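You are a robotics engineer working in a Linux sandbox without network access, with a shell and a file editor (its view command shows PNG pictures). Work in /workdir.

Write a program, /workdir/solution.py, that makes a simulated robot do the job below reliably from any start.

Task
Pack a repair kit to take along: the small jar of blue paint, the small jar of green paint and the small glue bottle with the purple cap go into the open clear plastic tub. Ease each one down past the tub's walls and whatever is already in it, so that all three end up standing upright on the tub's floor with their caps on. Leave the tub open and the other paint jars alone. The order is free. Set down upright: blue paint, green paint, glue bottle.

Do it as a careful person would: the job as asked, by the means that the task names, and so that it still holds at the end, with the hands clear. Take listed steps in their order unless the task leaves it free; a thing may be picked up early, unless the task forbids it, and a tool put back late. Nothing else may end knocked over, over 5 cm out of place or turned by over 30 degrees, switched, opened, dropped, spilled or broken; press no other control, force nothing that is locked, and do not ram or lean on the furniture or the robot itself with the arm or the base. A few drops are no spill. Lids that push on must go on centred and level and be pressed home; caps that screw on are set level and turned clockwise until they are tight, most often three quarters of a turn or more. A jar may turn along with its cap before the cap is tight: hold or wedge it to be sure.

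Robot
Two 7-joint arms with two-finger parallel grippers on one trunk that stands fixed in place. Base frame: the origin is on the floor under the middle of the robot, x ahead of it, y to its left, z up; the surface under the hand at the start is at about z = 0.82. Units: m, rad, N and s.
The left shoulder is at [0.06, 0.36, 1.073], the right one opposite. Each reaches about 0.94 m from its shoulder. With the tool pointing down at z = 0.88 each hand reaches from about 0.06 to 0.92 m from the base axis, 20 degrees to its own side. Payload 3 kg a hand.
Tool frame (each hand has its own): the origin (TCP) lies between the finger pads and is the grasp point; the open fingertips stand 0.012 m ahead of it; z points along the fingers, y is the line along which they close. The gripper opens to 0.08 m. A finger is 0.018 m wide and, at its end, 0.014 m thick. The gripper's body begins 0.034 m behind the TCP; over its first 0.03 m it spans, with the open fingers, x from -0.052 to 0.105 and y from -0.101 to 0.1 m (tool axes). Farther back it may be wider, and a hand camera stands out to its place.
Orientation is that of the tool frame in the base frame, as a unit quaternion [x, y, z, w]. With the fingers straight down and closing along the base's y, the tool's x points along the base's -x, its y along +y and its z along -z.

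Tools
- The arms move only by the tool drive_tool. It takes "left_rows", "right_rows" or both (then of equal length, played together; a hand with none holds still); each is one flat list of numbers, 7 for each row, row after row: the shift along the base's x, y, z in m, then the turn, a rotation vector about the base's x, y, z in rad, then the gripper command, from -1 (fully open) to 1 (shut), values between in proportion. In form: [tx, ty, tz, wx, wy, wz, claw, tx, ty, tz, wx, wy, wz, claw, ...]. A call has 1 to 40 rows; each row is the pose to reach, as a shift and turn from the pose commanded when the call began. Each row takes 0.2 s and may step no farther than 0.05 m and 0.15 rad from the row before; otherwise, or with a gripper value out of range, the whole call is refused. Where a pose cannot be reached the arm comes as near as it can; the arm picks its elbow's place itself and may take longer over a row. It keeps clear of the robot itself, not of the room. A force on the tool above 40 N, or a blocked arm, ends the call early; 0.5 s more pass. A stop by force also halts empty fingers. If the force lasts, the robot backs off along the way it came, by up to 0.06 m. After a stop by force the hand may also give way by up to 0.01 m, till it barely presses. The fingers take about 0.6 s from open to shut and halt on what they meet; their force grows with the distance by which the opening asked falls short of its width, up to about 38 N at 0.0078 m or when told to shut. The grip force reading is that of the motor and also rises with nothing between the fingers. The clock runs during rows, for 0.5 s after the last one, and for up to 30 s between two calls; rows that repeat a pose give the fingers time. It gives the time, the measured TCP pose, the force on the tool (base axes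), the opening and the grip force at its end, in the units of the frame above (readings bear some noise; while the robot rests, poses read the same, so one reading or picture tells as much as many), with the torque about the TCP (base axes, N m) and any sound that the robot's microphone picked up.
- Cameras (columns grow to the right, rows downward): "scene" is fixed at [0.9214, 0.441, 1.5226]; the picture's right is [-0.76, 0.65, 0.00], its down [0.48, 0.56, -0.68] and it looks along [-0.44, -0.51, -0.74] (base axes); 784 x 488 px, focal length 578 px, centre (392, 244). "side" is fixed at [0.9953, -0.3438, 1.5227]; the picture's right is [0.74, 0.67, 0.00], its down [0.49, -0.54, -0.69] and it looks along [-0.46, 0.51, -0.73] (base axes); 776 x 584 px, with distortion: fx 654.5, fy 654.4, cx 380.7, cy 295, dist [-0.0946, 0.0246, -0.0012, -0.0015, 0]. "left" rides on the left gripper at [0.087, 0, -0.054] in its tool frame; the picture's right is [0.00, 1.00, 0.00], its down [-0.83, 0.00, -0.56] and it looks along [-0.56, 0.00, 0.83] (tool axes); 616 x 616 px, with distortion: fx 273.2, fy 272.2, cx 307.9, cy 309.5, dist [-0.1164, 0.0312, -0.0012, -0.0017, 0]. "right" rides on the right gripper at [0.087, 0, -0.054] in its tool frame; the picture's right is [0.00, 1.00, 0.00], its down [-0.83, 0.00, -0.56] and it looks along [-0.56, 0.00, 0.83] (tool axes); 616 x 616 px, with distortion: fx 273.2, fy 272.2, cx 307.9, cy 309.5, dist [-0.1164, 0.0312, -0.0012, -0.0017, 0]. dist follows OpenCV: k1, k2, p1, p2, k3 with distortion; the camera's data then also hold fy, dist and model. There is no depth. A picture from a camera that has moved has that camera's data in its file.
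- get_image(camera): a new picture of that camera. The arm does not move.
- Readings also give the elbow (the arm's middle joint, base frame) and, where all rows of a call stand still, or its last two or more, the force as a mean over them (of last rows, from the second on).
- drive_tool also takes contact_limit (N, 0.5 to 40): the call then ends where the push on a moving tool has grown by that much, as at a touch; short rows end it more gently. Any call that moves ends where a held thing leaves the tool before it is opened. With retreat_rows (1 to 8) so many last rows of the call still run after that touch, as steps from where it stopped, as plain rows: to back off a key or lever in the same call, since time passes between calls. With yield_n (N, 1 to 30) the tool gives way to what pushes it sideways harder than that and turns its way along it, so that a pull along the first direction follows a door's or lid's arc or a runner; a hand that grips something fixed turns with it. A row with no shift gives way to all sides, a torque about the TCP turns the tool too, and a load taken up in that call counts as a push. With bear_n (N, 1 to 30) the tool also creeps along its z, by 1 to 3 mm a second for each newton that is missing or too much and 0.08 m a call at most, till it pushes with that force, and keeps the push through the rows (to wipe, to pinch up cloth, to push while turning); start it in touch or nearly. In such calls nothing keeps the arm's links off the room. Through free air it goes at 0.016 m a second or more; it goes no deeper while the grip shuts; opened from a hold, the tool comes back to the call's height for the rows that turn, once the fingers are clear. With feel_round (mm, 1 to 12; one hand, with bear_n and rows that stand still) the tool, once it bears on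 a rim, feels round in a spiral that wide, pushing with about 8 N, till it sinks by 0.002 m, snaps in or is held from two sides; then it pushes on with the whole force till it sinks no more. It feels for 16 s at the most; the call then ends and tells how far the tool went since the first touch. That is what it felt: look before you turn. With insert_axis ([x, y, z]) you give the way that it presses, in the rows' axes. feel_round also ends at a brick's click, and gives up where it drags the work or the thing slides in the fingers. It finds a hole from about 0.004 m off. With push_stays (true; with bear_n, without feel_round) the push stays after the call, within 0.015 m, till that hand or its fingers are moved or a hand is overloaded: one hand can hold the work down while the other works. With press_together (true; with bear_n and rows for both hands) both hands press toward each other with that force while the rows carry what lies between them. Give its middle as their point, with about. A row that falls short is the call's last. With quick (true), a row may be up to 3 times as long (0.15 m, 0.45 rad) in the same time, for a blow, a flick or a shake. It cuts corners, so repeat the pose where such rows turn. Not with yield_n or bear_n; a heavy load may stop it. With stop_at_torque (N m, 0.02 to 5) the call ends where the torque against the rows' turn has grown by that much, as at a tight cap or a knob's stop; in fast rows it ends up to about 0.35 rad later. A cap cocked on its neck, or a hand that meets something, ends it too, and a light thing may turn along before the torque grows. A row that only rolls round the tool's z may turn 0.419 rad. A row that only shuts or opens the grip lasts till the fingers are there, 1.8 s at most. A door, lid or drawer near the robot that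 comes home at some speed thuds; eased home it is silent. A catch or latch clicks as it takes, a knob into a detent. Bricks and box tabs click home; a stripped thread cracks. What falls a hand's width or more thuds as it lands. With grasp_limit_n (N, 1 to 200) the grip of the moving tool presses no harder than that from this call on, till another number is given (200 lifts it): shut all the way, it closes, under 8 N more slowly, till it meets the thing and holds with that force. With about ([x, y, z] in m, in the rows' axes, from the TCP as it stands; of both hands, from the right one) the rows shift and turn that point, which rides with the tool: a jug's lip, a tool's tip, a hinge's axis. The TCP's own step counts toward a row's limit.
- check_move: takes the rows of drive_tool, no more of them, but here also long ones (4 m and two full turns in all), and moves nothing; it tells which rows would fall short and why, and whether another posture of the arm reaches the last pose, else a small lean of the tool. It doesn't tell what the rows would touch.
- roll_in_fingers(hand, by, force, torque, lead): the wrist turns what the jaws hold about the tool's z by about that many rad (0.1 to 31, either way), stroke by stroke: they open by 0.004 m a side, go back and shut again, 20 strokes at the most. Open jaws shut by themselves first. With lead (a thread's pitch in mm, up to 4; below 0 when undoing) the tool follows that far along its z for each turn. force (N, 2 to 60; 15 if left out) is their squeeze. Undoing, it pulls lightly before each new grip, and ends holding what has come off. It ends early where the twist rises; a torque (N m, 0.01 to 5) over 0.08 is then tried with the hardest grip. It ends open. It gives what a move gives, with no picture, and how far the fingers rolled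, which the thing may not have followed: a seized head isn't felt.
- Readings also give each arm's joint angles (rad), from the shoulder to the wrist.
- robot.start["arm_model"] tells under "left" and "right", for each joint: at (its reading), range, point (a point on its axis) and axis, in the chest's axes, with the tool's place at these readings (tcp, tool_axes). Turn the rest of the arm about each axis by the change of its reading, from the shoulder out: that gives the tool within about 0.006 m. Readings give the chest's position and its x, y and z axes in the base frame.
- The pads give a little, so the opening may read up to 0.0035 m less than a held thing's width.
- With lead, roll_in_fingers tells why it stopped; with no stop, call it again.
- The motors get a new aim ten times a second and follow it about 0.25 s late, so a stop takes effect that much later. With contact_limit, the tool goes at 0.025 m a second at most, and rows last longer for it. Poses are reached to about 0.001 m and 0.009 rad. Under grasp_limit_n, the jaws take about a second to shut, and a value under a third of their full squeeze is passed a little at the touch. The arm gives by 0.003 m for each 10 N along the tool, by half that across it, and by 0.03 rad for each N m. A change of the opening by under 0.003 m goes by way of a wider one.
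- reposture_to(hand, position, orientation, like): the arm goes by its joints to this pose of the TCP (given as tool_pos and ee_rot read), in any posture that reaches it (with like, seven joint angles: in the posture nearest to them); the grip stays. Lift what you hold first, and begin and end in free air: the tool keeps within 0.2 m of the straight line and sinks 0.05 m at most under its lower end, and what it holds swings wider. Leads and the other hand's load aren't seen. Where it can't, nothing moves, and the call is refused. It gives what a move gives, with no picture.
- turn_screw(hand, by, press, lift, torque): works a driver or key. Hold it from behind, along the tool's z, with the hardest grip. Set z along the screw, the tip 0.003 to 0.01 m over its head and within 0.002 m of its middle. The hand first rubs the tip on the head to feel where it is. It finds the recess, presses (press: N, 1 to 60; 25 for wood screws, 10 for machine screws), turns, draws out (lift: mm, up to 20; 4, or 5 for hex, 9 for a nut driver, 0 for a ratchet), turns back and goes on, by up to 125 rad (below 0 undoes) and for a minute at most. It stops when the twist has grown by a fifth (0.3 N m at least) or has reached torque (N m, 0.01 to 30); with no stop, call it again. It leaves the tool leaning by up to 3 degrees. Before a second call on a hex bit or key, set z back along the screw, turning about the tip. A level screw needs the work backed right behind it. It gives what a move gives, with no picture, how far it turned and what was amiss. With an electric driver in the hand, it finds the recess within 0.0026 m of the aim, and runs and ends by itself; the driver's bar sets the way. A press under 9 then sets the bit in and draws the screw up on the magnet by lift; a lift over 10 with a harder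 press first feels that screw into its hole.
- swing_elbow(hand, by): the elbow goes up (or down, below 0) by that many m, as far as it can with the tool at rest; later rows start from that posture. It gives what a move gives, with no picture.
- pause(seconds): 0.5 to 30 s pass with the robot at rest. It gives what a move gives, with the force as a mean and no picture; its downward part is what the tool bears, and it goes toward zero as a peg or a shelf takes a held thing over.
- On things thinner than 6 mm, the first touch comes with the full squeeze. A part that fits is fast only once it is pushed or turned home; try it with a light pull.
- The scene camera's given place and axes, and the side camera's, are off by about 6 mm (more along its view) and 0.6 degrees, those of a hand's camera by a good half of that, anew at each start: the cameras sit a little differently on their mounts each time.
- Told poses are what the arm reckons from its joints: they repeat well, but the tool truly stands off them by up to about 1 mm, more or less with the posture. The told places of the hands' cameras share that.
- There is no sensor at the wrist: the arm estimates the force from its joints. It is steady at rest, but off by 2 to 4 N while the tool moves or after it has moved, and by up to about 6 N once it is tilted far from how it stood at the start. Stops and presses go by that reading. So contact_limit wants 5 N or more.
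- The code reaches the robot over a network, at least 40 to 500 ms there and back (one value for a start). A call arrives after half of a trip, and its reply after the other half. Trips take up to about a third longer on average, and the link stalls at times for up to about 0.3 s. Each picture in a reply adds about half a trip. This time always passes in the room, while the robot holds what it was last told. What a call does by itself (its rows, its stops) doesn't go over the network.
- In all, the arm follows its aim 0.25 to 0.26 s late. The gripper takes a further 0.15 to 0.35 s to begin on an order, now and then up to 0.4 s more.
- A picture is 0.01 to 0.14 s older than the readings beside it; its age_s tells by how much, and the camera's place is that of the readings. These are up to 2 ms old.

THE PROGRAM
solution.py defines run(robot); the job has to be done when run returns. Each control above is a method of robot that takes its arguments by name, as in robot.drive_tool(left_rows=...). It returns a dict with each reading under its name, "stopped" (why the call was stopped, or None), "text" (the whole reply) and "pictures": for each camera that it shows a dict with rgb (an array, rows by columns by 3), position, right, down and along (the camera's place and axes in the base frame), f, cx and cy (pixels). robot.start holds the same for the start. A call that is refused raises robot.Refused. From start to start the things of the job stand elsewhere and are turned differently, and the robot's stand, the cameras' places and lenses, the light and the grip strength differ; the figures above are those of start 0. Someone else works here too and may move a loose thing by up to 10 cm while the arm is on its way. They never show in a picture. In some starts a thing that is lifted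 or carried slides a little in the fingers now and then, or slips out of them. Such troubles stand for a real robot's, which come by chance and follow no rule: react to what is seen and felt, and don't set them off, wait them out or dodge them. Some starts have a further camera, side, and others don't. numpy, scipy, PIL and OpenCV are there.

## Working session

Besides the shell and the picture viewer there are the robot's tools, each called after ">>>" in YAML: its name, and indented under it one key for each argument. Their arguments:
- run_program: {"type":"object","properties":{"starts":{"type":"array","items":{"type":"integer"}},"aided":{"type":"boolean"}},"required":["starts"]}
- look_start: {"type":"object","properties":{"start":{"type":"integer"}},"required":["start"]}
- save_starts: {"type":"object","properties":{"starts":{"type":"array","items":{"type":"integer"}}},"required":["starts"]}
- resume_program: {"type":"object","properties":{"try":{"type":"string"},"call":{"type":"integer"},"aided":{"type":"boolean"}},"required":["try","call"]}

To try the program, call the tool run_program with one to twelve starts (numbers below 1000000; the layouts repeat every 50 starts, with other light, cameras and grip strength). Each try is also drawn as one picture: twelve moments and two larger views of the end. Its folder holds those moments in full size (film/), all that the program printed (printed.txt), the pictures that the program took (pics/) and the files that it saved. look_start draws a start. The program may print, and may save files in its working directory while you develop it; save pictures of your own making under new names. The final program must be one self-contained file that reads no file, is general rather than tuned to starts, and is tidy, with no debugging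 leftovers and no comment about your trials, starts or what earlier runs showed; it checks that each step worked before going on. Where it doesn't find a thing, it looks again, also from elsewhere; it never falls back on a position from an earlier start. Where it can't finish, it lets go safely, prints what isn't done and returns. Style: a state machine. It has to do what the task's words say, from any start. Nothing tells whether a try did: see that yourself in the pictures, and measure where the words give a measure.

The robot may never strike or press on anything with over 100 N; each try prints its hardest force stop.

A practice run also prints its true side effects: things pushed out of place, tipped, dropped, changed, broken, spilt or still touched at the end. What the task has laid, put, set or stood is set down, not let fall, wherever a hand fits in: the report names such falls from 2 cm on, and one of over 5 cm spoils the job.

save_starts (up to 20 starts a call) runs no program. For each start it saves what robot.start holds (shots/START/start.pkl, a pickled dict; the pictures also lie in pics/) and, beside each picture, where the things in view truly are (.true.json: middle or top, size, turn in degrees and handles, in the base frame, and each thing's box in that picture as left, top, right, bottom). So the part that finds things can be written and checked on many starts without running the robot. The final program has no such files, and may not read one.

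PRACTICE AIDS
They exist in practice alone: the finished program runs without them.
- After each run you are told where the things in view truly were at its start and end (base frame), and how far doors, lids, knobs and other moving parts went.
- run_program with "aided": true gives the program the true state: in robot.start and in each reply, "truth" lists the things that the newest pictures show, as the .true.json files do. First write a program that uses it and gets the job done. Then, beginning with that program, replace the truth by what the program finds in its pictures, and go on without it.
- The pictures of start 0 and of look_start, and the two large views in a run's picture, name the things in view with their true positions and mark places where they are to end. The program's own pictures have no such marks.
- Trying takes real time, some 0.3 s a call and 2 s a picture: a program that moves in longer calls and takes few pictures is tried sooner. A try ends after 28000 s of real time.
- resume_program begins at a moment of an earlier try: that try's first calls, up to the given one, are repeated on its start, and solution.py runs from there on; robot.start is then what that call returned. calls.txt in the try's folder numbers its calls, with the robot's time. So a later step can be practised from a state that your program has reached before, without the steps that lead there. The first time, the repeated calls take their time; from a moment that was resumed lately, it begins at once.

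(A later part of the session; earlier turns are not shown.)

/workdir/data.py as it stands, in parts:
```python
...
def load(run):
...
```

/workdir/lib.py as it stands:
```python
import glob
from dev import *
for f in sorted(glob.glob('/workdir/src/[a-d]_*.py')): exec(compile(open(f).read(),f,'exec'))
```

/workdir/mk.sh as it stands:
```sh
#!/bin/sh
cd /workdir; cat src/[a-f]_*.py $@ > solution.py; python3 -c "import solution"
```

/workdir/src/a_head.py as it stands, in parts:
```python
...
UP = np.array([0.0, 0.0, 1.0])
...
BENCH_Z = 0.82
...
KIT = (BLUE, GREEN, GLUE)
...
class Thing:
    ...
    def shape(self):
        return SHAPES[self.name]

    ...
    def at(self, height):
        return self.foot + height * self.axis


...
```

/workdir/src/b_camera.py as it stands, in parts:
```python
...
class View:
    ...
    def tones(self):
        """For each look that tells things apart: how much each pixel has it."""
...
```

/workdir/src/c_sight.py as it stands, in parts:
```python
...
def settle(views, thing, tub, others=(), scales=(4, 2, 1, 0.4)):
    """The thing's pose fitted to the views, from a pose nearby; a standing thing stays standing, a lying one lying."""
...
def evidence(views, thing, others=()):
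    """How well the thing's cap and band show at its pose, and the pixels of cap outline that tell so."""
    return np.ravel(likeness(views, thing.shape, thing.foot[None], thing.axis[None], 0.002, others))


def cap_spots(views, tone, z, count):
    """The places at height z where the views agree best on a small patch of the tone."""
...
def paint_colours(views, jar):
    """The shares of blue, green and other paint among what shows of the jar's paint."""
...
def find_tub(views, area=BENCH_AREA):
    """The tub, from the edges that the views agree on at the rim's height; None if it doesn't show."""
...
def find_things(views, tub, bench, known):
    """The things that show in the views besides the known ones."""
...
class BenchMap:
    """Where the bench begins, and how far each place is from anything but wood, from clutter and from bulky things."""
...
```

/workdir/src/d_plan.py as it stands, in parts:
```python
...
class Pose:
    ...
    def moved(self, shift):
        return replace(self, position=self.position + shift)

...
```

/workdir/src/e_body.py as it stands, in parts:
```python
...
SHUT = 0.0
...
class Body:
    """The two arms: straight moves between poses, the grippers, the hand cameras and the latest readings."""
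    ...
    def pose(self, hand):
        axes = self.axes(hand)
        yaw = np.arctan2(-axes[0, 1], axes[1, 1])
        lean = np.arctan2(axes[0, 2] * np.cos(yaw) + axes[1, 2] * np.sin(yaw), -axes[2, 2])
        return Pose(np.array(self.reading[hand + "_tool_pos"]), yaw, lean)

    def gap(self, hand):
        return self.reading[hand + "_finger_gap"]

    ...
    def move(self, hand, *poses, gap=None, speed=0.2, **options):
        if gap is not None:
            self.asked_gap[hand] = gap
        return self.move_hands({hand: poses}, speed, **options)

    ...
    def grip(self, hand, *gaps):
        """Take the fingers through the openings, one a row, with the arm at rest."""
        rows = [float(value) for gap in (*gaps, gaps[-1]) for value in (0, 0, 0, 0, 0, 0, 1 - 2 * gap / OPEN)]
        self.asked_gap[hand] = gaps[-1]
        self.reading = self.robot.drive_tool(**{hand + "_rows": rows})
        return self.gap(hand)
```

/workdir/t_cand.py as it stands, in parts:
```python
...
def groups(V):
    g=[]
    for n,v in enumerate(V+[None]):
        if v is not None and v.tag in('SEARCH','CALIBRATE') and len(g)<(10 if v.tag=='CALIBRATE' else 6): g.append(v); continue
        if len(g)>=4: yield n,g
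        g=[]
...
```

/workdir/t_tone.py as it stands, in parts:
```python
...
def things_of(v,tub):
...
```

```bash
cd /workdir && cat t_cand.py data.py; grep -n "" runs/014_start2/log.txt | cut -c1-230 | head -60
```

```text
from t_tone import *
def groups(V):
    g=[]
    for n,v in enumerate(V+[None]):
        if v is not None and v.tag in('SEARCH','CALIBRATE') and len(g)<(10 if v.tag=='CALIBRATE' else 6): g.append(v); continue
        if len(g)>=4: yield n,g
        g=[]
def work(run):
    V,M=load(run); R=[]; B=None
    for n,g in groups(V):
        tub=find_tub(g); tr=g[-1].truth; B=BenchMap(g,tub,B)
        known=[true_thing(g[-1],k) for k in KIT if not tr[k].get('tilt') and tub.outside(np.array(tr[k]['centre']),RIM_INNER)<0]
        for t in find_things(g,tub,B,known):
            ks=[k for k in SHAPES if SHAPES[k] is t.shape and np.linalg.norm(t.middle[:2]-tr[k]['centre'][:2])<.012]
            R.append(('true' if ks else 'false','up' if t.upright else 'ly',t.name[:3],ks[0][:3] if ks else '',run[-11:],n,t.middle[:2].round(2),evidence(g,t,known).round(2),sum(v.faces(t.middle) for v in g),paint_colours(g,t).round(2)))
    return R
if __name__=='__main__':
    with Pool(2) as p: R=sum(p.map(work,sorted(glob.glob('/workdir/runs/01[013]*'))),[])
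    a=np.array([[*r[7],r[8]] for r in R if r[:2]==('true','up')]); print('true up',len(a),a.min(0),np.percentile(a,5,axis=0))
    for r in sorted(R,key=lambda r:r[:2]):
        if r[:2]!=('true','up') or r[2]!=r[3]: print(*r)
    print('lying found',sum(r[:2]==('true','ly') for r in R))
from lib import *
N={'slate blue paint pot':'blue paint','moss green paint pot':'green paint','super glue bottle':'glue bottle','yellow ochre paint pot':'other paint'}
RUNS=sorted(glob.glob('/workdir/runs/00[67]_start*'))
def load(run):
    S=pickle.load(open(run+'/shots.pkl','rb'))
    f=run+'/mounts.pkl'
    if not os.path.exists(f):
        M={h:calibrate_mount([View(s[1],None,hand_mask(s[1]['rgb'].shape,.08)) for s in S if s[0]==h and s[3]=='cal']) for h in HANDS}
        pickle.dump(M,open(f,'wb'))
    M=pickle.load(open(f,'rb'))
    out=[];W={}
    for s in S:
        for t in s[4]:
            if t['name'] in N: W[N[t['name']]]=t
            if t['name']=='storage tub': W['tub']=t
        if s[0] not in HANDS: continue
        v=View(s[1],M[s[0]][0],hand_mask(s[1]['rgb'].shape,s[2][s[0]+'_finger_gap']))
        v.hand,v.tag,v.reading,v.truth,v.raw=s[0],s[3],s[2],dict(W),s[4]
        out.append(v)
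    return out,M
def true_thing(v,k):
    t=v.truth[k]; return Thing(k,np.array(t['centre'][:2]+[t['foot_top_z'][0]]),UP)
def true_tub(v):
    t=v.truth['tub']; return Tub(np.array(t['centre'][:2]),np.radians(t['yaw']))
def overlay(v,things,tub=None,centre=None,half=40,size=400,tone=None):
    c=v.project(centre).astype(int); k=size/(2*half)
    src=v.rgb[:,:,::-1] if tone is None else np.dstack([v.tones[tone]*(110 if tone=='black' else 255)]*3)
    A=np.array([[k,0,-k*(c[0]-half)],[0,k,-k*(c[1]-half)]],float)
    im=cv2.warpAffine(np.ascontiguousarray(src),A,(size,size),flags=cv2.INTER_CUBIC).clip(0,255)
    if tone is None: im=255*(im/255)**.7
    im=im.astype(np.uint8)
    O=[silhouettes(v.origin,t.foot[None],t.axis[None],*p)[0] for t in things for p in t.shape.parts]
    if tub: O+=[rim_outline(o,np.array([[*tub.centre,tub.yaw]]))[0] for o in(RIM_OUTER,RIM_INNER)]
    for o in O:
        for p in (v.project(o)-(c-half))*k:
            if abs(p).max()<5000: cv2.circle(im,(int(round(p[0])),int(round(p[1]))),1,(0,0,255),-1)
    return im
1:15.2 CALIBRATE > INSPECT #10 cpu8.4 tub[0.699 0.111]63 oth[0.659 0.351] gre[ 0.699 -0.129] blu[0.7   0.251] glu[ 0.659 -0.229]
2:28.9 INSPECT > PLAN #11 cpu0.2 tub[0.7   0.111]63 oth[0.659 0.351] gre[ 0.699 -0.129] blu[0.7   0.251] glu[ 0.659 -0.229]
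3:28.9 PLAN > APPROACH #11 cpu1.3 blue paint left c2.0 h0.048 open0.052 pick[333.   0.] place[343.   0.] goal[0.7   0.111 0.824] tilt0
4:33.2 APPROACH > GRASP #12 cpu0.1 
5:39.6 GRASP > CARRY #12 cpu0.0 gap 0.0308 dz 0.4 in hand None
6:41.9    !slid blue paint [ -3. -36. 114.] was [ 1.  0. 27.] tilt 90 gap 0.0 tcp [0.6998, 0.1107, 0.9553] t 44.4
7:41.9    stop stopped in row 7 (left hand): the held thing left the tool; the comman [0.6998, 0.1107, 0.9553] [0.4, 0.3, 0.2] 0.0
8:44.4 CARRY > BACK_OFF #12 cpu0.0 
9:45.9 BACK_OFF > SEARCH #12 cpu0.0 
10:51.1 SEARCH > INSPECT #16 cpu1.1 tub[0.698 0.111]63 gre[ 0.699 -0.13 ] glu[ 0.659 -0.229] oth[0.659 0.35 ] blu[0.69  0.075]t90h-111
11:57.6 INSPECT > PLAN #17 cpu0.1 tub[0.698 0.111]63 gre[ 0.699 -0.13 ] glu[ 0.659 -0.229] oth[0.659 0.35 ] blu[0.689 0.075]t90h-111
12:57.6 PLAN > APPROACH #17 cpu0.5 green paint left c17.4 h0.048 open0.052 pick[313.  10.] place[63. 10.] goal[0.718 0.148 0.824] tilt0
13:61.5 APPROACH > GRASP #18 cpu0.1 
14:67.5 GRASP > CARRY #18 cpu0.0 gap 0.0308 dz 0.4 in hand None
15:69.8    !sabotage green paint 10 17
16:69.8    !moved blue paint [0.691, 0.076, 0.841] -> [0.704, 0.08, 0.841] yaw 153.0 tilt 90
17:69.8    !slid green paint [ 84.  16. 102.] was [ 4.  1. 26.] tilt 90 gap 0.0 tcp [0.7169, 0.1475, 0.956] t 75.0
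18:69.8    !landed [-0.023  0.017] 0.841 tilt 90 yaw rel 91.0
19:77.7 CARRY > BACK_OFF #18 cpu0.0 
20:79.1 BACK_OFF > SEARCH #18 cpu0.0 
21:84.5 SEARCH > SEARCH #22 cpu1.2 tub[0.698 0.111]63 glu[ 0.659 -0.229] oth[0.659 0.35 ]
22:96.5 SEARCH > SEARCH #28 cpu1.6 tub[0.697 0.111]62 glu[ 0.659 -0.229] oth[0.659 0.351] blu[0.703 0.079]t90h-118
23:106.2 SEARCH > SEARCH #34 cpu1.4 tub[0.698 0.112]62 glu[ 0.659 -0.229] blu[0.704 0.078]t90h-121 oth[0.659 0.351]
24:113.2 SEARCH > INSPECT #38 cpu1.1 tub[0.697 0.111]63 glu[ 0.659 -0.229] blu[0.703 0.079]t90h-119 oth[0.659 0.351]
25:119.6 INSPECT > SEARCH #39 cpu0.2 tub[0.698 0.111]63 glu[ 0.659 -0.229] blu[0.703 0.079]t90h-119 oth[0.659 0.351]
26:130.7 SEARCH > INSPECT #45 cpu1.4 tub[0.697 0.111]62 glu[ 0.659 -0.229] blu[0.703 0.079]t90h-120 oth[0.659 0.351]
27:137.6 INSPECT > PLAN #46 cpu0.2 tub[0.698 0.111]62 glu[ 0.659 -0.229] blu[0.702 0.079]t90h-118 oth[0.659 0.351]
28:141.8 PLAN > APPROACH #46 cpu0.3 glue bottle right c16.9 h0.066 open0.040 pick[372.  18.] place[402.  18.] goal[0.718 0.148 0.824] tilt0
29:145.2 APPROACH > GRASP #47 cpu0.1 
30:151.7 GRASP > CARRY #47 cpu0.0 gap 0.0198 dz 0.7 in hand None
31:157.8 CARRY > AIM #47 cpu0.0 
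32:157.8 AIM > LOWER #48 cpu0.2 
33:165.9 LOWER > RELEASE #48 cpu0.0 gap 0.0198 dz 0.5 in hand [ 7.  0. 26.]
34:169.7 RELEASE > INSPECT #48 cpu0.0 
35:171.8 INSPECT > SEARCH #49 cpu0.2 tub[0.698 0.11 ]62 blu[0.702 0.079]t90h-118 oth[0.659 0.351] glu[0.718 0.148]
36:181.1 SEARCH > INSPECT #55 cpu1.7 tub[0.698 0.112]63 blu[0.704 0.078]t90h-121 glu[0.718 0.148] oth[0.659 0.351]
37:188.0 INSPECT > SEARCH #56 cpu0.3 tub[0.698 0.111]62 blu[0.704 0.078]t90h-121 glu[0.718 0.148] oth[0.659 0.351]
38:193.7 SEARCH > INSPECT #60 cpu1.3 tub[0.698 0.111]63 blu[0.704 0.079]t90h-119 glu[0.718 0.149] oth[0.659 0.351]
39:200.4 INSPECT > SEARCH #61 cpu0.3 tub[0.698 0.111]62 blu[0.704 0.079]t90h-119 glu[0.718 0.149] oth[0.659 0.351]
40:211.5 SEARCH > INSPECT #67 cpu1.6 tub[0.698 0.111]62 blu[0.703 0.079]t90h-120 glu[0.718 0.149] oth[0.659 0.351]
41:218.6 INSPECT > PLAN #68 cpu0.2 tub[0.699 0.111]62 blu[0.703 0.079]t90h-119 glu[0.719 0.15 ] oth[0.659 0.351]
42:218.6 PLAN > FINISH #68 cpu0.0 
43:222.6 FINISH > END #68 cpu0.0 
44:222.6 END {'blue paint': ([0.704, 0.08, 0.841], 90), 'green paint': ([0.673, 0.097, 0.841], 90), 'glue bottle': ([0.718, 0.149, 0.866], 0), 'other paint': ([0.66, 0.35, 0.845], 0), 'tub': ([0.699, 0.11, 0.85], 0)}
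```

```bash
cd /workdir && ./mk.sh && cp solution.py old/clean_v4.py && cp -r src old/src_v4 && wc solution.py
```

```text
 1569  9094 76989 solution.py
```

```bash
cd /workdir && grep -n "def things_of" -A8 t_*.py | head -20; cat > t_miss.py <<'E'
from t_cand import *
run=sys.argv[1]; V,M=load('runs/'+run); B=None
for n,g in groups(V):
    tub=find_tub(g); B=BenchMap(g,tub,B); T={t.name:t for t in things_of(g[-1],tub)}
    F=find_things(g,tub,B,[]); s=f'{n} found '+' '.join(t.name[:3]+('' if t.upright else '_') for t in F)
    for k,t in T.items():
        if k in KIT and not t.upright:
            best=max((settle(g,Thing(k,t.middle-t.shape.height/2*a,a),tub) for a in (t.axis,t.axis*[-1,-1,1])),key=lambda f:evidence(g,f)[0])
            z=BENCH_Z+.002+t.shape.radius; sp=cap_spots(g,t.shape.tones[0],z,30); d=[np.linalg.norm(p-best.at(t.shape.cap_middle)[:2]) for p in sp]
            s+=f' | {k[:3]} ev{evidence(g,best).round(2)} spot#{np.argmin(d)} d{min(d)*1e3:.0f} col{paint_colours(g,best).round(2)}'
    print(s)
E
python3 t_miss.py 014_start2
```

```text
t_tone.py:4:def things_of(v,tub):
t_tone.py-5-    out=[]
t_tone.py-6-    for k in (BLUE,GREEN,GLUE,OTHER):
t_tone.py-7-        t=v.truth.get(k)
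t_tone.py-8-        if t is None or t['centre'][2]>.875 : continue
t_tone.py-9-        if np.linalg.norm(np.array(t['centre'])-v.reading[v.hand+'_tool_pos'])<.04: continue
t_tone.py-10-        if not t.get('tilt'): out.append(true_thing(v,k))
t_tone.py-11-        elif t['tilt']>80:
t_tone.py-12-            c=np.array(t['centre']);o=[]
10 found oth gre blu glu
16 found gre oth blu_ | blu ev[  0.69   0.21 196.41] spot#1 d12 col[0.97 0.   0.  ]
24 found oth | blu ev[  0.63   0.2  244.4 ] spot#3 d12 col[0.97 0.   0.  ] | gre ev[  0.37   0.19 241.35] spot#4 d13 col[0.   0.98 0.  ]
31 found oth blu_ glu | blu ev[  0.68   0.23 351.91] spot#4 d6 col[0.95 0.03 0.  ] | gre ev[  0.54   0.12 338.53] spot#8 d12 col[0.   0.98 0.  ]
38 found oth blu_ glu | blu ev[  0.65   0.19 283.71] spot#4 d12 col[0.97 0.   0.  ] | gre ev[  0.45   0.26 258.67] spot#3 d15 col[0.   0.98 0.  ]
45 found oth blu_ glu | blu ev[  0.61   0.21 266.83] spot#3 d9 col[0.95 0.02 0.  ] | gre ev[  0.53   0.08 272.55] spot#8 d12 col[0.   0.98 0.  ]
55 found oth blu_ glu | blu ev[  0.83   0.1  262.8 ] spot#3 d8 col[0.96 0.   0.  ] | gre ev[  0.44   0.26 255.64] spot#1 d15 col[0.   0.97 0.  ]
60 found oth glu | blu ev[  0.61   0.23 207.53] spot#5 d12 col[0.97 0.   0.  ] | gre ev[  0.48   0.26 186.48] spot#6 d15 col[0.   0.98 0.  ]
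67 found oth blu_ glu | blu ev[  0.59   0.22 265.59] spot#3 d9 col[0.95 0.02 0.  ] | gre ev[  0.54   0.09 271.58] spot#10 d13 col[0.   0.98 0.  ]
```

>>> run_program:
  starts: [50,53,56,59]

```text
start 50: the program ran to its end; ended at 190 s after 129 calls; force stops 0; side effects: super glue tipped; super glue was dropped, not set down; picture: runs/024_start50/film.png
truly, at the start (base frame, m): slate blue paint pot middle [0.7, 0.25, 0.845], turned -90.0 degrees; carry box top [0.668, 0.1, 0.824], turned -78.0 degrees; moss green paint pot middle [0.7, -0.13, 0.845], turned -90.0 degrees; super glue bottle middle [0.66, -0.23, 0.862], turned -90.0 degrees; super glue cap middle [0.66, -0.23, 0.892], turned -90.0 degrees; moss green pot lid middle [0.7, -0.13, 0.868], turned -90.0 degrees; slate blue pot lid middle [0.7, 0.25, 0.868], turned -90.0 degrees; yellow ochre pot lid middle [0.66, 0.35, 0.868], turned -90.0 degrees; yellow ochre paint pot middle [0.66, 0.35, 0.845], turned -90.0 degrees; storage tub middle [0.668, 0.1, 0.85], turned -78.0 degrees; pigment dish middle [0.85, -0.24, 0.826], turned -90.0 degrees; lid middle [0.68, -0.5, 0.833], turned -90.0 degrees; brown paint dish middle [0.94, -0.24, 0.826], turned -90.0 degrees
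truly, at the end (base frame, m): slate blue paint pot middle [0.66, 0.141, 0.849], turned -130.0 degrees; carry box top [0.668, 0.1, 0.824], turned -78.0 degrees; moss green paint pot middle [0.668, 0.1, 0.849], turned -50.0 degrees; super glue bottle middle [0.768, -0.466, 0.834], turned -172.0 degrees; yellow ochre pot lid middle [0.66, 0.35, 0.868], turned -90.0 degrees; lid middle [0.68, -0.5, 0.833], turned -90.0 degrees; yellow ochre paint pot middle [0.66, 0.35, 0.845], turned -90.0 degrees; super glue cap middle [0.773, -0.495, 0.834], turned -172.0 degrees; primer spray button middle [0.88, -0.535, 0.972], slid to -0.0 (shut 0.0, open 0.003); slate blue pot lid middle [0.66, 0.141, 0.872], turned -130.0 degrees
truly, parts that move: primer spray button slides from 0 (shut) to 3 (open) mm: -0 at the start, -0 to -0 on the way, -0 at the end; height gauge head slides from 0 (shut) to 95 (open) mm: 60 at the start, 60 to 60 on the way, 60 at the end
Not set down upright in the tub: glue bottle

start 53: the program ran to its end; ended at 121 s after 71 calls; force stops 0; side effects: none; picture: runs/024_start53/film.png
truly, at the start (base frame, m): slate blue paint pot middle [0.75, 0.3, 0.845], turned -90.0 degrees; carry box top [0.65, 0.1, 0.824], turned 99.0 degrees; moss green paint pot middle [0.75, -0.08, 0.845], turned -90.0 degrees; super glue bottle middle [0.71, -0.18, 0.862], turned -90.0 degrees; super glue cap middle [0.71, -0.18, 0.892], turned -90.0 degrees; storage tub middle [0.65, 0.1, 0.85], turned 99.0 degrees; moss green pot lid middle [0.75, -0.08, 0.868], turned -90.0 degrees; lid middle [0.73, -0.45, 0.833], turned -90.0 degrees; slate blue pot lid middle [0.75, 0.3, 0.868], turned -90.0 degrees; yellow ochre pot lid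 middle [0.71, 0.4, 0.868], turned -90.0 degrees; yellow ochre paint pot middle [0.71, 0.4, 0.845], turned -90.0 degrees; pigment dish middle [0.9, -0.19, 0.826], turned -90.0 degrees; scouring sponge middle [0.93, -0.38, 0.836]; primer can middle [0.93, -0.485, 0.891], turned -90.0 degrees
truly, at the end (base frame, m): slate blue paint pot middle [0.645, 0.145, 0.849], turned -141.0 degrees; carry box top [0.651, 0.103, 0.824], turned 97.0 degrees; moss green paint pot middle [0.651, 0.101, 0.849], turned -50.0 degrees; super glue bottle middle [0.656, 0.06, 0.866], turned -50.0 degrees; yellow ochre pot lid middle [0.71, 0.4, 0.868], turned -90.0 degrees; yellow ochre paint pot middle [0.71, 0.4, 0.845], turned -90.0 degrees; lid middle [0.73, -0.45, 0.833], turned -90.0 degrees; slate blue pot lid middle [0.645, 0.145, 0.872], turned -141.0 degrees
truly, parts that move: primer spray button slides from 0 (shut) to 3 (open) mm: -0 at the start, -0 to -0 on the way, -0 at the end
All three stand in the tub.

start 56: the program ran to its end; ended at 119 s after 70 calls; force stops 0; side effects: none; picture: runs/024_start56/film.png
truly, at the start (base frame, m): slate blue paint pot middle [0.75, 0.3, 0.845], turned -90.0 degrees; carry box top [0.789, 0.173, 0.824], turned -87.0 degrees; moss green paint pot middle [0.75, -0.08, 0.845], turned -90.0 degrees; super glue bottle middle [0.71, -0.18, 0.862], turned -90.0 degrees; super glue cap middle [0.71, -0.18, 0.892], turned -90.0 degrees; yellow ochre pot lid middle [0.71, 0.4, 0.868], turned -90.0 degrees; slate blue pot lid middle [0.75, 0.3, 0.868], turned -90.0 degrees; yellow ochre paint pot middle [0.71, 0.4, 0.845], turned -90.0 degrees; moss green pot lid middle [0.75, -0.08, 0.868],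 turned -90.0 degrees; storage tub middle [0.789, 0.173, 0.85], turned -87.0 degrees; lid middle [0.73, -0.45, 0.833], turned -90.0 degrees; pigment dish middle [0.9, -0.19, 0.826], turned -90.0 degrees; primer spray button middle [0.93, -0.485, 0.972], slid to -0.0 (shut 0.0, open 0.003); scouring sponge middle [0.93, -0.38, 0.836]; rusty model barrier middle [0.9, 0.56, 0.829], turned -90.0 degrees; brown paint dish middle [0.99, -0.19, 0.826], turned -90.0 degrees
truly, at the end (base frame, m): slate blue paint pot middle [0.788, 0.174, 0.849], turned -80.0 degrees; carry box top [0.789, 0.173, 0.824], turned -87.0 degrees; moss green paint pot middle [0.791, 0.132, 0.849], turned -130.0 degrees; super glue bottle middle [0.786, 0.216, 0.866], turned -90.0 degrees; yellow ochre pot lid middle [0.71, 0.4, 0.868], turned -90.0 degrees; yellow ochre paint pot middle [0.71, 0.4, 0.845], turned -90.0 degrees; lid middle [0.73, -0.45, 0.833], turned -90.0 degrees
truly, parts that move: primer spray button slides from 0 (shut) to 3 (open) mm: -0 at the start, -0 to -0 on the way, -0 at the end
All three stand in the tub.

start 59: the program ran to its end; ended at 434 s after 224 calls; force stops 0; side effects: none; picture: runs/024_start59/film.png
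truly, at the start (base frame, m): slate blue paint pot middle [0.8, 0.25, 0.845], turned -90.0 degrees; carry box top [0.746, 0.115, 0.824], turned -26.0 degrees; moss green paint pot middle [0.8, -0.13, 0.845], turned -90.0 degrees; super glue bottle middle [0.76, -0.23, 0.862], turned -90.0 degrees; super glue cap middle [0.76, -0.23, 0.892], turned -90.0 degrees; yellow ochre pot lid middle [0.76, 0.35, 0.868], turned -90.0 degrees; slate blue pot lid middle [0.8, 0.25, 0.868], turned -90.0 degrees; storage tub middle [0.746, 0.115, 0.85], turned -26.0 degrees; yellow ochre paint pot middle [0.76, 0.35, 0.845], turned -90.0 degrees; moss green pot lid middle [0.8, -0.13, 0.868], turned -90.0 degrees; lid middle [0.78, -0.5, 0.833], turned -90.0 degrees
truly, at the end (base frame, m): slate blue paint pot middle [0.782, 0.098, 0.849], turned -108.0 degrees; carry box top [0.746, 0.115, 0.824], turned -26.0 degrees; moss green paint pot middle [0.746, 0.118, 0.849], turned -88.0 degrees; super glue bottle middle [0.707, 0.133, 0.866], turned -76.0 degrees; yellow ochre pot lid middle [0.76, 0.35, 0.868], turned -90.0 degrees; lid middle [0.78, -0.5, 0.833], turned -90.0 degrees; yellow ochre paint pot middle [0.76, 0.35, 0.845], turned -90.0 degrees
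truly, parts that move: primer spray button slides from 0 (shut) to 3 (open) mm: -0 at the start, -0 to -0 on the way, -0 at the end
All three stand in the tub.
```

```bash
cd /workdir; ls runs/024_start50 runs/024_start50/pics | head -100; cut -c1-200 runs/024_start50/calls.txt | sed -n 50,130p
```

```text
runs/024_start50:
calls.txt
film
film.png
pics
printed.txt
solution.py

runs/024_start50/pics:
000_left.json
000_left.png
000_right.json
000_right.png
000_scene.json
000_scene.png
000_side.json
000_side.png
002_left.json
002_left.png
003_right.json
003_right.png
005_left.json
005_left.png
006_right.json
006_right.png
009_left.json
009_left.png
010_right.json
010_right.png
013_left.json
013_left.png
014_right.json
014_right.png
016_left.json
016_left.png
017_right.json
017_right.png
021_left.json
021_left.png
025_left.json
025_left.png
031_left.json
031_left.png
036_left.json
036_left.png
039_left.json
039_left.png
042_left.json
042_left.png
047_right.json
047_right.png
054_right.json
054_right.png
059_right.json
059_right.png
062_right.json
062_right.png
065_right.json
065_right.png
069_right.json
069_right.png
076_right.json
076_right.png
082_right.json
082_right.png
084_right.json
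084_right.png
089_right.json
089_right.png
092_right.json
092_right.png
097_right.json
097_right.png
099_right.json
099_right.png
104_right.json
104_right.png
106_right.json
106_right.png
111_right.json
111_right.png
113_right.json
113_right.png
116_right.json
116_right.png
119_left.json
119_left.png
120_right.json
120_right.png
122_left.json
122_left.png
123_right.json
123_right.png
125_left.json
125_left.png
126_right.json
126_right.png
129_left.json
129_left.png
130_right.json
50 81.8 s get_image
51 83.2 s drive_tool
52 85.6 s drive_tool
53 85.7 s get_image
54 86.0 s check_move
55 89.2 s drive_tool
56 89.3 s get_image
57 92.8 s drive_tool
58 95.0 s drive_tool
59 97.4 s drive_tool
60 100.4 s drive_tool
61 100.5 s get_image
62 104.0 s drive_tool
63 107.5 s drive_tool
64 108.8 s drive_tool
65 110.0 s drive_tool
66 110.1 s get_image
67 111.5 s drive_tool
68 111.6 s get_image
69 113.2 s drive_tool
70 114.3 s drive_tool
71 118.3 s drive_tool
72 118.4 s get_image
73 119.9 s drive_tool
74 120.0 s get_image
75 121.5 s drive_tool
76 122.9 s drive_tool
77 126.9 s drive_tool
78 127.0 s get_image
79 128.5 s drive_tool
80 128.6 s get_image
81 130.1 s drive_tool
82 131.5 s drive_tool
83 135.1 s drive_tool
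84 135.1 s get_image
85 136.6 s drive_tool
86 136.7 s get_image
87 138.2 s drive_tool
88 139.6 s drive_tool
89 143.2 s drive_tool
90 143.2 s get_image
91 144.7 s drive_tool
92 144.8 s get_image
93 146.2 s drive_tool
94 148.4 s drive_tool
95 148.5 s get_image
96 151.8 s drive_tool
97 151.9 s get_image
98 152.1 s get_image
99 154.1 s drive_tool
100 154.2 s get_image
101 154.3 s get_image
102 157.8 s drive_tool
103 157.9 s get_image
104 158.1 s get_image
105 161.7 s drive_tool
106 161.8 s get_image
107 161.9 s get_image
108 165.0 s drive_tool
109 165.0 s get_image
110 165.2 s get_image
111 168.6 s drive_tool
112 168.7 s get_image
113 169.0 s get_image
114 170.9 s drive_tool
115 170.9 s get_image
116 171.1 s get_image
117 173.5 s drive_tool
118 173.6 s get_image
119 173.8 s get_image
120 177.5 s drive_tool
121 177.6 s get_image
122 177.7 s get_image
123 179.7 s drive_tool
124 179.8 s get_image
125 179.9 s get_image
126 184.1 s drive_tool
127 185.9 s drive_tool
128 186.0 s get_image
129 189.6 s drive_tool
```

View /workdir/runs/024_start50/film.png

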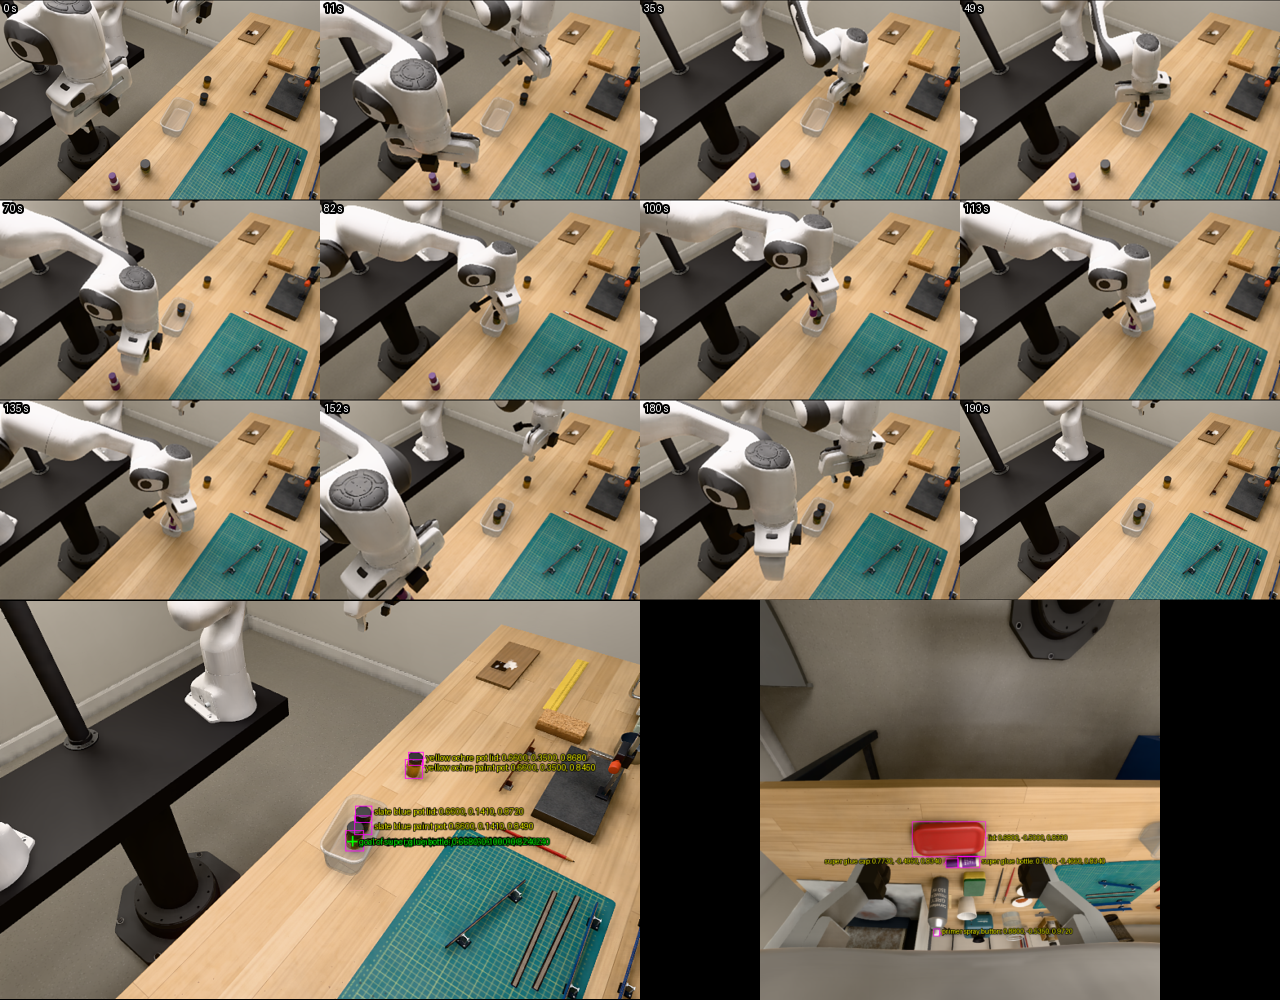

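```bash
cd /workdir && python3 - <<'E'
import cv2,numpy as np,json
d='runs/024_start50/pics/'
ids=['062','065','069','076','082','084','089','092','097','099','104','106','111','113','116','120']
ims=[]
for i in ids:
    im=cv2.imread(d+i+'_right.png')[250:530,148:468].copy()
    j=json.load(open(d+i+'_right.json'))
    cv2.putText(im,i+' z%.4f'%j['position'][2],(5,20),0,.6,(0,0,255),2)
    ims.append(im)
cv2.imwrite('/tmp/a.png',np.vstack([np.hstack(ims[k:k+4]) for k in range(0,16,4)]))
print(j.keys())
E
head -5 runs/024_start50/calls.txt; cat exp3.py | head -60
```

```text
dict_keys(['position', 'right', 'down', 'along', 'f', 'cx', 'cy', 'fy', 'dist', 'model', 'age_s'])
1 1.6 s drive_tool
2 1.7 s get_image
3 1.8 s get_image
4 4.7 s drive_tool
5 4.8 s get_image
def run(robot):
    B=Body(robot);h='right';log=open('log.txt','w');rng=np.random.default_rng(1);shots=[]
    def say(*a): print(*a,file=log,flush=True)
    def glue():
        T=[t for t in B.reading['truth'] if t['name']=='super glue bottle']
        if not T: T=[t for t in robot.get_image(camera='scene')['truth'] if t['name']=='super glue bottle']
        return np.array(T[0]['centre']),T[0].get('tilt')
    p,_=glue(); yaw=0.
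    B.move(h,Pose(np.r_[p[:2],.96],yaw,0.),gap=.04); robot.get_image(camera=h)
    def at(z,w=0.): return Pose(np.r_[p[:2],z],yaw+w,0.)
    def hangs(z,keep):
        a=robot.get_image(camera=h)['pictures'][h]; q=glue()[0]; B.move(h,at(z+.015),speed=.05); c,t=glue(); r=c[2]-q[2]>.006
        if keep or r: shots.append((a,robot.get_image(camera=h)['pictures'][h],q,r,B.gap(h)))
        B.move(h,at(z),speed=.05,contact_limit=8); return r
    n=0
    for rep in range(45):
        hh=rng.uniform(.0757,.0767); yaw=rng.uniform(-.6,.6); p,tilt=glue()
        if tilt>20: say('fell');break
        z=BENCH_Z+hh+PAD_AHEAD
        B.move(h,at(z),gap=.04,speed=.08); g=B.grip(h,.035,.03,.025,.02,.015,SHUT)
        B.move(h,at(z+.01),at(z),speed=.05); p,_=glue()
        B.grip(h,.025); r=hangs(z,rep<3)
        say(round(hh,4),round(yaw,2),'gap',g,'HANGS' if r else '')
        if r:
            acts=[('down',lambda:B.move(h,at(z-.012),speed=.02,contact_limit=8)),
                  ('twist',lambda:(B.move(h,at(z-.002),speed=.02,contact_limit=6),B.move(h,replace(B.pose(h),yaw=yaw+.2),replace(B.pose(h),yaw=yaw-.2),replace(B.pose(h),yaw=yaw),speed=.1))),
                  ('down20',lambda:B.move(h,at(z-.012),speed=.02,contact_limit=20))]
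            for name,act in (acts[n%2:]+acts)[:5]:
                act(); f=B.reading[h+'_contact_force']; zz=B.pose(h).position[2]-z; B.move(h,at(z),speed=.05)
                r=hangs(z,False); say('   ',name,'dz',round(zz*1e3,1),f,'HANGS' if r else 'free',glue())
                if not r: break
            n+=1
    import pickle; pickle.dump(shots,open('pairs.pkl','wb'))
```

View /tmp/a.png

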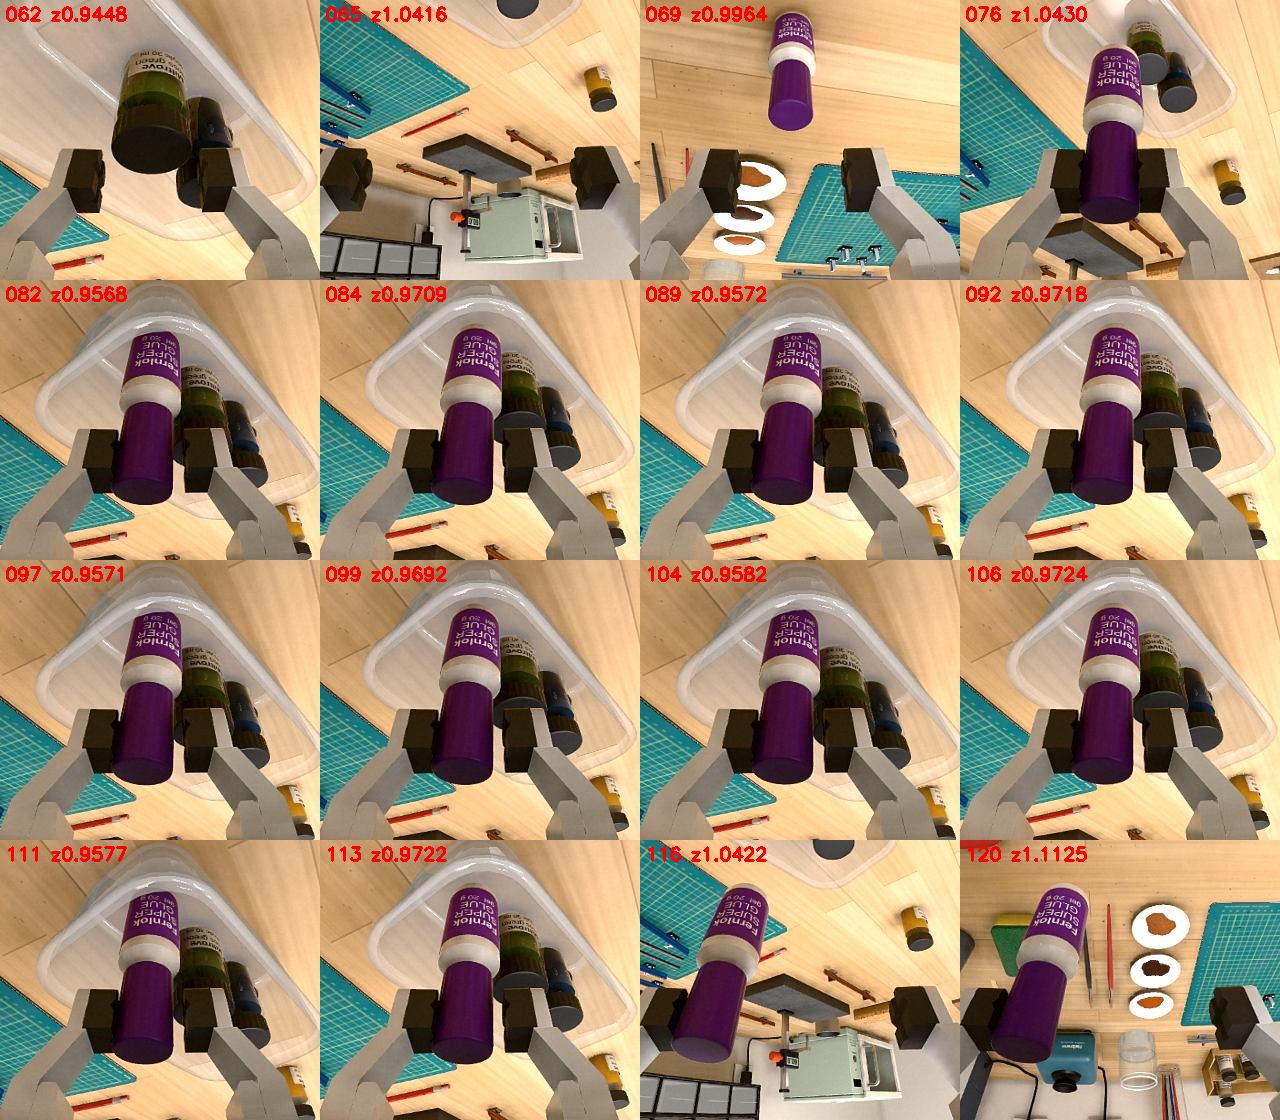

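```bash
cd /workdir; cat > exp4.py <<'E'
def run(robot):
    robot.start={'arm_model':{h:{'point':[[0.06,0.36*y,0.0]]} for h,y in(('left',1),('right',-1))},**robot.start}
    B=Body(robot);h='right';log=open('log.txt','w');B.asked_gap[h]=.025
    def say(*a): print(*a,file=log,flush=True)
    def glue():
        T=[t for t in robot.get_image(camera=h)['truth'] if t['name']=='super glue bottle']
        return np.array(T[0]['centre']),T[0].get('tilt')
    low=B.pose(h); say('start',low.position,np.degrees([low.yaw,low.lean]),B.gap(h),glue(),B.reading[h+'_contact_force'])
    def hangs():
        here=B.pose(h); q=glue()[0]; B.move(h,here.moved(.015*UP),speed=.05); c,t=glue(); r=c[2]-q[2]>.006
        B.move(h,here,speed=.05,contact_limit=8); return r
    say('hangs',hangs())
    for k in range(1,13):
        ok=B.move(h,low.moved(-.001*k*UP),speed=.02)
        say(k,ok,((B.pose(h).position-low.position)*1e3).round(1),B.reading[h+'_contact_force'],B.gap(h),glue())
        if not ok: break
    B.move(h,low,speed=.03); say('hangs',hangs(),glue())
E
./mk.sh exp4.py
```

```text
(no output)
```

>>> resume_program:
  try: "024_start50"
  call: 65
  aided: true

```text
start 50: the program ran to its end; ended at 124 s after 21 calls; force stops 0; side effects: super glue/cap is still touched; picture: runs/025_start50/film.png
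truly, at the start (base frame, m): slate blue paint pot middle [0.7, 0.25, 0.845], turned -90.0 degrees; carry box top [0.668, 0.1, 0.824], turned -78.0 degrees; moss green paint pot middle [0.7, -0.13, 0.845], turned -90.0 degrees; super glue bottle middle [0.66, -0.23, 0.862], turned -90.0 degrees; super glue cap middle [0.66, -0.23, 0.892], turned -90.0 degrees; moss green pot lid middle [0.7, -0.13, 0.868], turned -90.0 degrees; slate blue pot lid middle [0.7, 0.25, 0.868], turned -90.0 degrees; yellow ochre pot lid middle [0.66, 0.35, 0.868], turned -90.0 degrees; yellow ochre paint pot middle [0.66, 0.35, 0.845], turned -90.0 degrees; storage tub middle [0.668, 0.1, 0.85], turned -78.0 degrees; pigment dish middle [0.85, -0.24, 0.826], turned -90.0 degrees; lid middle [0.68, -0.5, 0.833], turned -90.0 degrees; brown paint dish middle [0.94, -0.24, 0.826], turned -90.0 degrees
truly, at the end (base frame, m): slate blue paint pot middle [0.66, 0.141, 0.849], turned -130.0 degrees; carry box top [0.668, 0.1, 0.824], turned -78.0 degrees; moss green paint pot middle [0.668, 0.1, 0.849], turned -50.0 degrees; super glue bottle middle [0.676, 0.059, 0.867], turned -41.0 degrees; super glue cap middle [0.677, 0.058, 0.897], turned -41.0 degrees; moss green pot lid middle [0.668, 0.1, 0.872], turned -50.0 degrees; storage tub middle [0.668, 0.1, 0.85], turned -78.0 degrees; slate blue pot lid middle [0.66, 0.141, 0.872], turned -130.0 degrees; glued barrier post middle [0.93, 0.041, 0.832], turned -100.0 degrees; glued barrier rail middle [0.94, 0.109, 0.836], turned -106.0 degrees; yellow ochre pot lid middle [0.66, 0.35, 0.868], turned -90.0 degrees; yellow ochre paint pot middle [0.66, 0.35, 0.845], turned -90.0 degrees; cutting mat middle [0.965, 0.05, 0.821], turned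 -90.0 degrees; glued barrier post middle [0.966, 0.175, 0.832], turned -106.0 degrees; pigment dish middle [0.85, -0.24, 0.826], turned -90.0 degrees; barrier rail middle [1.022, 0.125, 0.825], turned -89.0 degrees
truly, parts that move: primer spray button slides from 0 (shut) to 3 (open) mm: -0 at the start, -0 to -0 on the way, -0 at the end
```

```bash
cd /workdir && cat runs/025_start50/log.txt; cat runs/021_start2/log.txt | grep -A4 HANGS | head -50
```

```text
start [0.6739 0.0584 0.9036] [6.18489685e+01 5.88789897e-02] 0.0244 (array([0.675, 0.059, 0.867]), 3) [-1.0, -1.2, 0.3]
hangs True
1 True [ 0.8  0.  -0.3] [-0.4, 0.4, 2.2] 0.0244 (array([0.675, 0.06 , 0.867]), 4)
2 True [-0.2  0.5 -0.3] [-0.3, -1.2, 3.5] 0.0244 (array([0.675, 0.06 , 0.867]), 3)
3 True [ 0.8 -0.1 -0.5] [-0.6, -0.7, 8.2] 0.0244 (array([0.675, 0.059, 0.867]), 4)
4 True [ 0.1  1.  -0.7] [0.4, -0.7, 13.1] 0.0247 (array([0.675, 0.06 , 0.867]), 3)
5 False [ 1.4 -0.4 -0.9] [0.1, -0.5, 18.6] 0.0247 (array([0.675, 0.059, 0.867]), 4)
hangs False (array([0.676, 0.059, 0.867]), 3)
0.0762 0.54 gap 0.0198 HANGS
    down dz -12.3 [-0.2, -0.2, 1.1] free (array([ 0.661, -0.232,  0.863]), 1)
0.0758 0.54 gap 0.0201 
0.076 -0.09 gap 0.0201 
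0.0765 -0.11 gap 0.0198 
--
0.0765 0.01 gap 0.0198 HANGS
    twist dz -1.4 [-0.7, 0.7, 0.7] free (array([ 0.664, -0.221,  0.862]), 0)
0.0762 0.3 gap 0.0198 
0.0758 0.38 gap 0.0198 
0.0764 0.34 gap 0.0198 
--
0.0759 0.17 gap 0.0198 HANGS
    down dz 0.5 [-0.4, -0.7, 2.8] free (array([ 0.669, -0.23 ,  0.863]), 0)
0.0765 0.56 gap 0.0201 
0.0759 -0.02 gap 0.0198 
0.0766 -0.09 gap 0.0198 
```

```bash
cd /workdir && cat > exp4.py <<'E'
def run(robot):
    robot.start={'arm_model':{h:{'point':[[0.06,0.36*y,0.0]]} for h,y in(('left',1),('right',-1))},**robot.start}
    B=Body(robot);h='right';log=open('log.txt','w');B.asked_gap[h]=.025
    def say(*a): print(*a,file=log,flush=True)
    def glue():
        T=[t for t in robot.get_image(camera=h)['truth'] if t['name']=='super glue bottle']
        return np.array(T[0]['centre']),T[0].get('tilt')
    low=B.pose(h); say('start',low.position,np.degrees([low.yaw,low.lean]),B.gap(h),glue(),B.reading[h+'_contact_force'])
    def hangs(name):
        q=glue(); B.move(h,low.moved(.02*UP),speed=.05); c,t=glue(); r=c[2]>.871
        say(name,q,'->',c,t,'HANGS' if r else 'free')
        if r: B.move(h,low,speed=.05,contact_limit=8)
        return r
    def state(n): say('  ',n,((B.pose(h).position-low.position)*1e3).round(1),B.reading[h+'_contact_force'],B.gap(h),B.reading['stopped'])
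    def regrip():
        B.grip(h,.02,SHUT); state('shut'); say(glue()); B.grip(h,.025)
    def regrip_press():
        B.grip(h,.02,SHUT); B.move(h,low.moved(-.006*UP),speed=.02); state('pressed'); say(glue()); B.grip(h,.025); state('open')
    def press(d):
        B.move(h,low.moved(-d*UP),speed=.02); state('pressed')
    def rock():
        B.move(h,low.moved(-.003*UP),speed=.02); state('pressed'); p=low.moved(-.003*UP)
        B.move(h,replace(p,lean=p.lean+.15),replace(p,lean=p.lean-.15),p,speed=.1); state('rocked')
    for name,f in ACTS(locals()):
        f()
        if not hangs(name): break
    B.move(h,low.moved(.06*UP),speed=.05); say(glue())
E
cat > /tmp/acts.py <<'E'
def ACTS(L): return [('regrip',L['regrip']),('regrip_press',L['regrip_press']),('rock',L['rock']),('press8',lambda:L['press'](.008)),('press12',lambda:L['press'](.012))]
E
./mk.sh exp4.py /tmp/acts.py
```

```text
(no output)
```

>>> resume_program:
  try: "024_start50"
  call: 65
  aided: true

```text
start 50: the program ran to its end; ended at 133 s after 23 calls; force stops 0; side effects: none; picture: runs/026_start50/film.png
truly, at the start (base frame, m): slate blue paint pot middle [0.7, 0.25, 0.845], turned -90.0 degrees; carry box top [0.668, 0.1, 0.824], turned -78.0 degrees; moss green paint pot middle [0.7, -0.13, 0.845], turned -90.0 degrees; super glue bottle middle [0.66, -0.23, 0.862], turned -90.0 degrees; super glue cap middle [0.66, -0.23, 0.892], turned -90.0 degrees; moss green pot lid middle [0.7, -0.13, 0.868], turned -90.0 degrees; slate blue pot lid middle [0.7, 0.25, 0.868], turned -90.0 degrees; yellow ochre pot lid middle [0.66, 0.35, 0.868], turned -90.0 degrees; yellow ochre paint pot middle [0.66, 0.35, 0.845], turned -90.0 degrees; storage tub middle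 [0.668, 0.1, 0.85], turned -78.0 degrees; pigment dish middle [0.85, -0.24, 0.826], turned -90.0 degrees; lid middle [0.68, -0.5, 0.833], turned -90.0 degrees; brown paint dish middle [0.94, -0.24, 0.826], turned -90.0 degrees
truly, at the end (base frame, m): slate blue paint pot middle [0.66, 0.141, 0.849], turned -130.0 degrees; carry box top [0.668, 0.1, 0.824], turned -78.0 degrees; moss green paint pot middle [0.668, 0.1, 0.849], turned -50.0 degrees; super glue bottle middle [0.674, 0.059, 0.866], turned -41.0 degrees; super glue cap middle [0.674, 0.059, 0.896], turned -41.0 degrees; moss green pot lid middle [0.668, 0.1, 0.872], turned -50.0 degrees; slate blue pot lid middle [0.66, 0.141, 0.872], turned -130.0 degrees; storage tub middle [0.668, 0.1, 0.85], turned -78.0 degrees; glued barrier post middle [0.93, 0.041, 0.832], turned -100.0 degrees; glued barrier rail middle [0.94, 0.109, 0.836], turned -106.0 degrees; yellow ochre pot lid middle [0.66, 0.35, 0.868], turned -90.0 degrees; yellow ochre paint pot middle [0.66, 0.35, 0.845], turned -90.0 degrees; cutting mat middle [0.965, 0.05, 0.821], turned -90.0 degrees; glued barrier post middle [0.966, 0.175, 0.832], turned -106.0 degrees; pigment dish middle [0.85, -0.24, 0.826], turned -90.0 degrees; barrier rail middle [1.022, 0.125, 0.825], turned -89.0 degrees
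```

```bash
cd /workdir && cat runs/026_start50/log.txt
```

```text
start [0.6739 0.0584 0.9036] [6.18489685e+01 5.88789897e-02] 0.0244 (array([0.675, 0.059, 0.867]), 3) [-1.0, -1.2, 0.3]
   shut [-0.1  0.1  0. ] [-1.1, -1.0, -0.2] 0.0195 None
(array([0.674, 0.06 , 0.867]), 1)
regrip (array([0.676, 0.059, 0.867]), 2) -> [0.675 0.059 0.887] 2 HANGS
   pressed [ 0.9  0.1 -0.4] [-2.3, -1.4, 10.2] 0.0195 None
(array([0.675, 0.059, 0.866]), 1)
   open [0.9 0.1 0. ] [0.6, 0.3, -0.5] 0.0247 None
regrip_press (array([0.677, 0.058, 0.867]), 1) -> [0.675 0.059 0.88 ] 2 HANGS
   pressed [ 0.7  0.  -0.3] [-1.5, -0.6, 4.9] 0.0247 None
   rocked [-0.6 -0.5 -5.4] [0.2, -1.2, 0.6] 0.0247 None
rock (array([0.674, 0.059, 0.866]), 0) -> [0.674 0.059 0.866] 0 free
(array([0.674, 0.059, 0.866]), 0)
```

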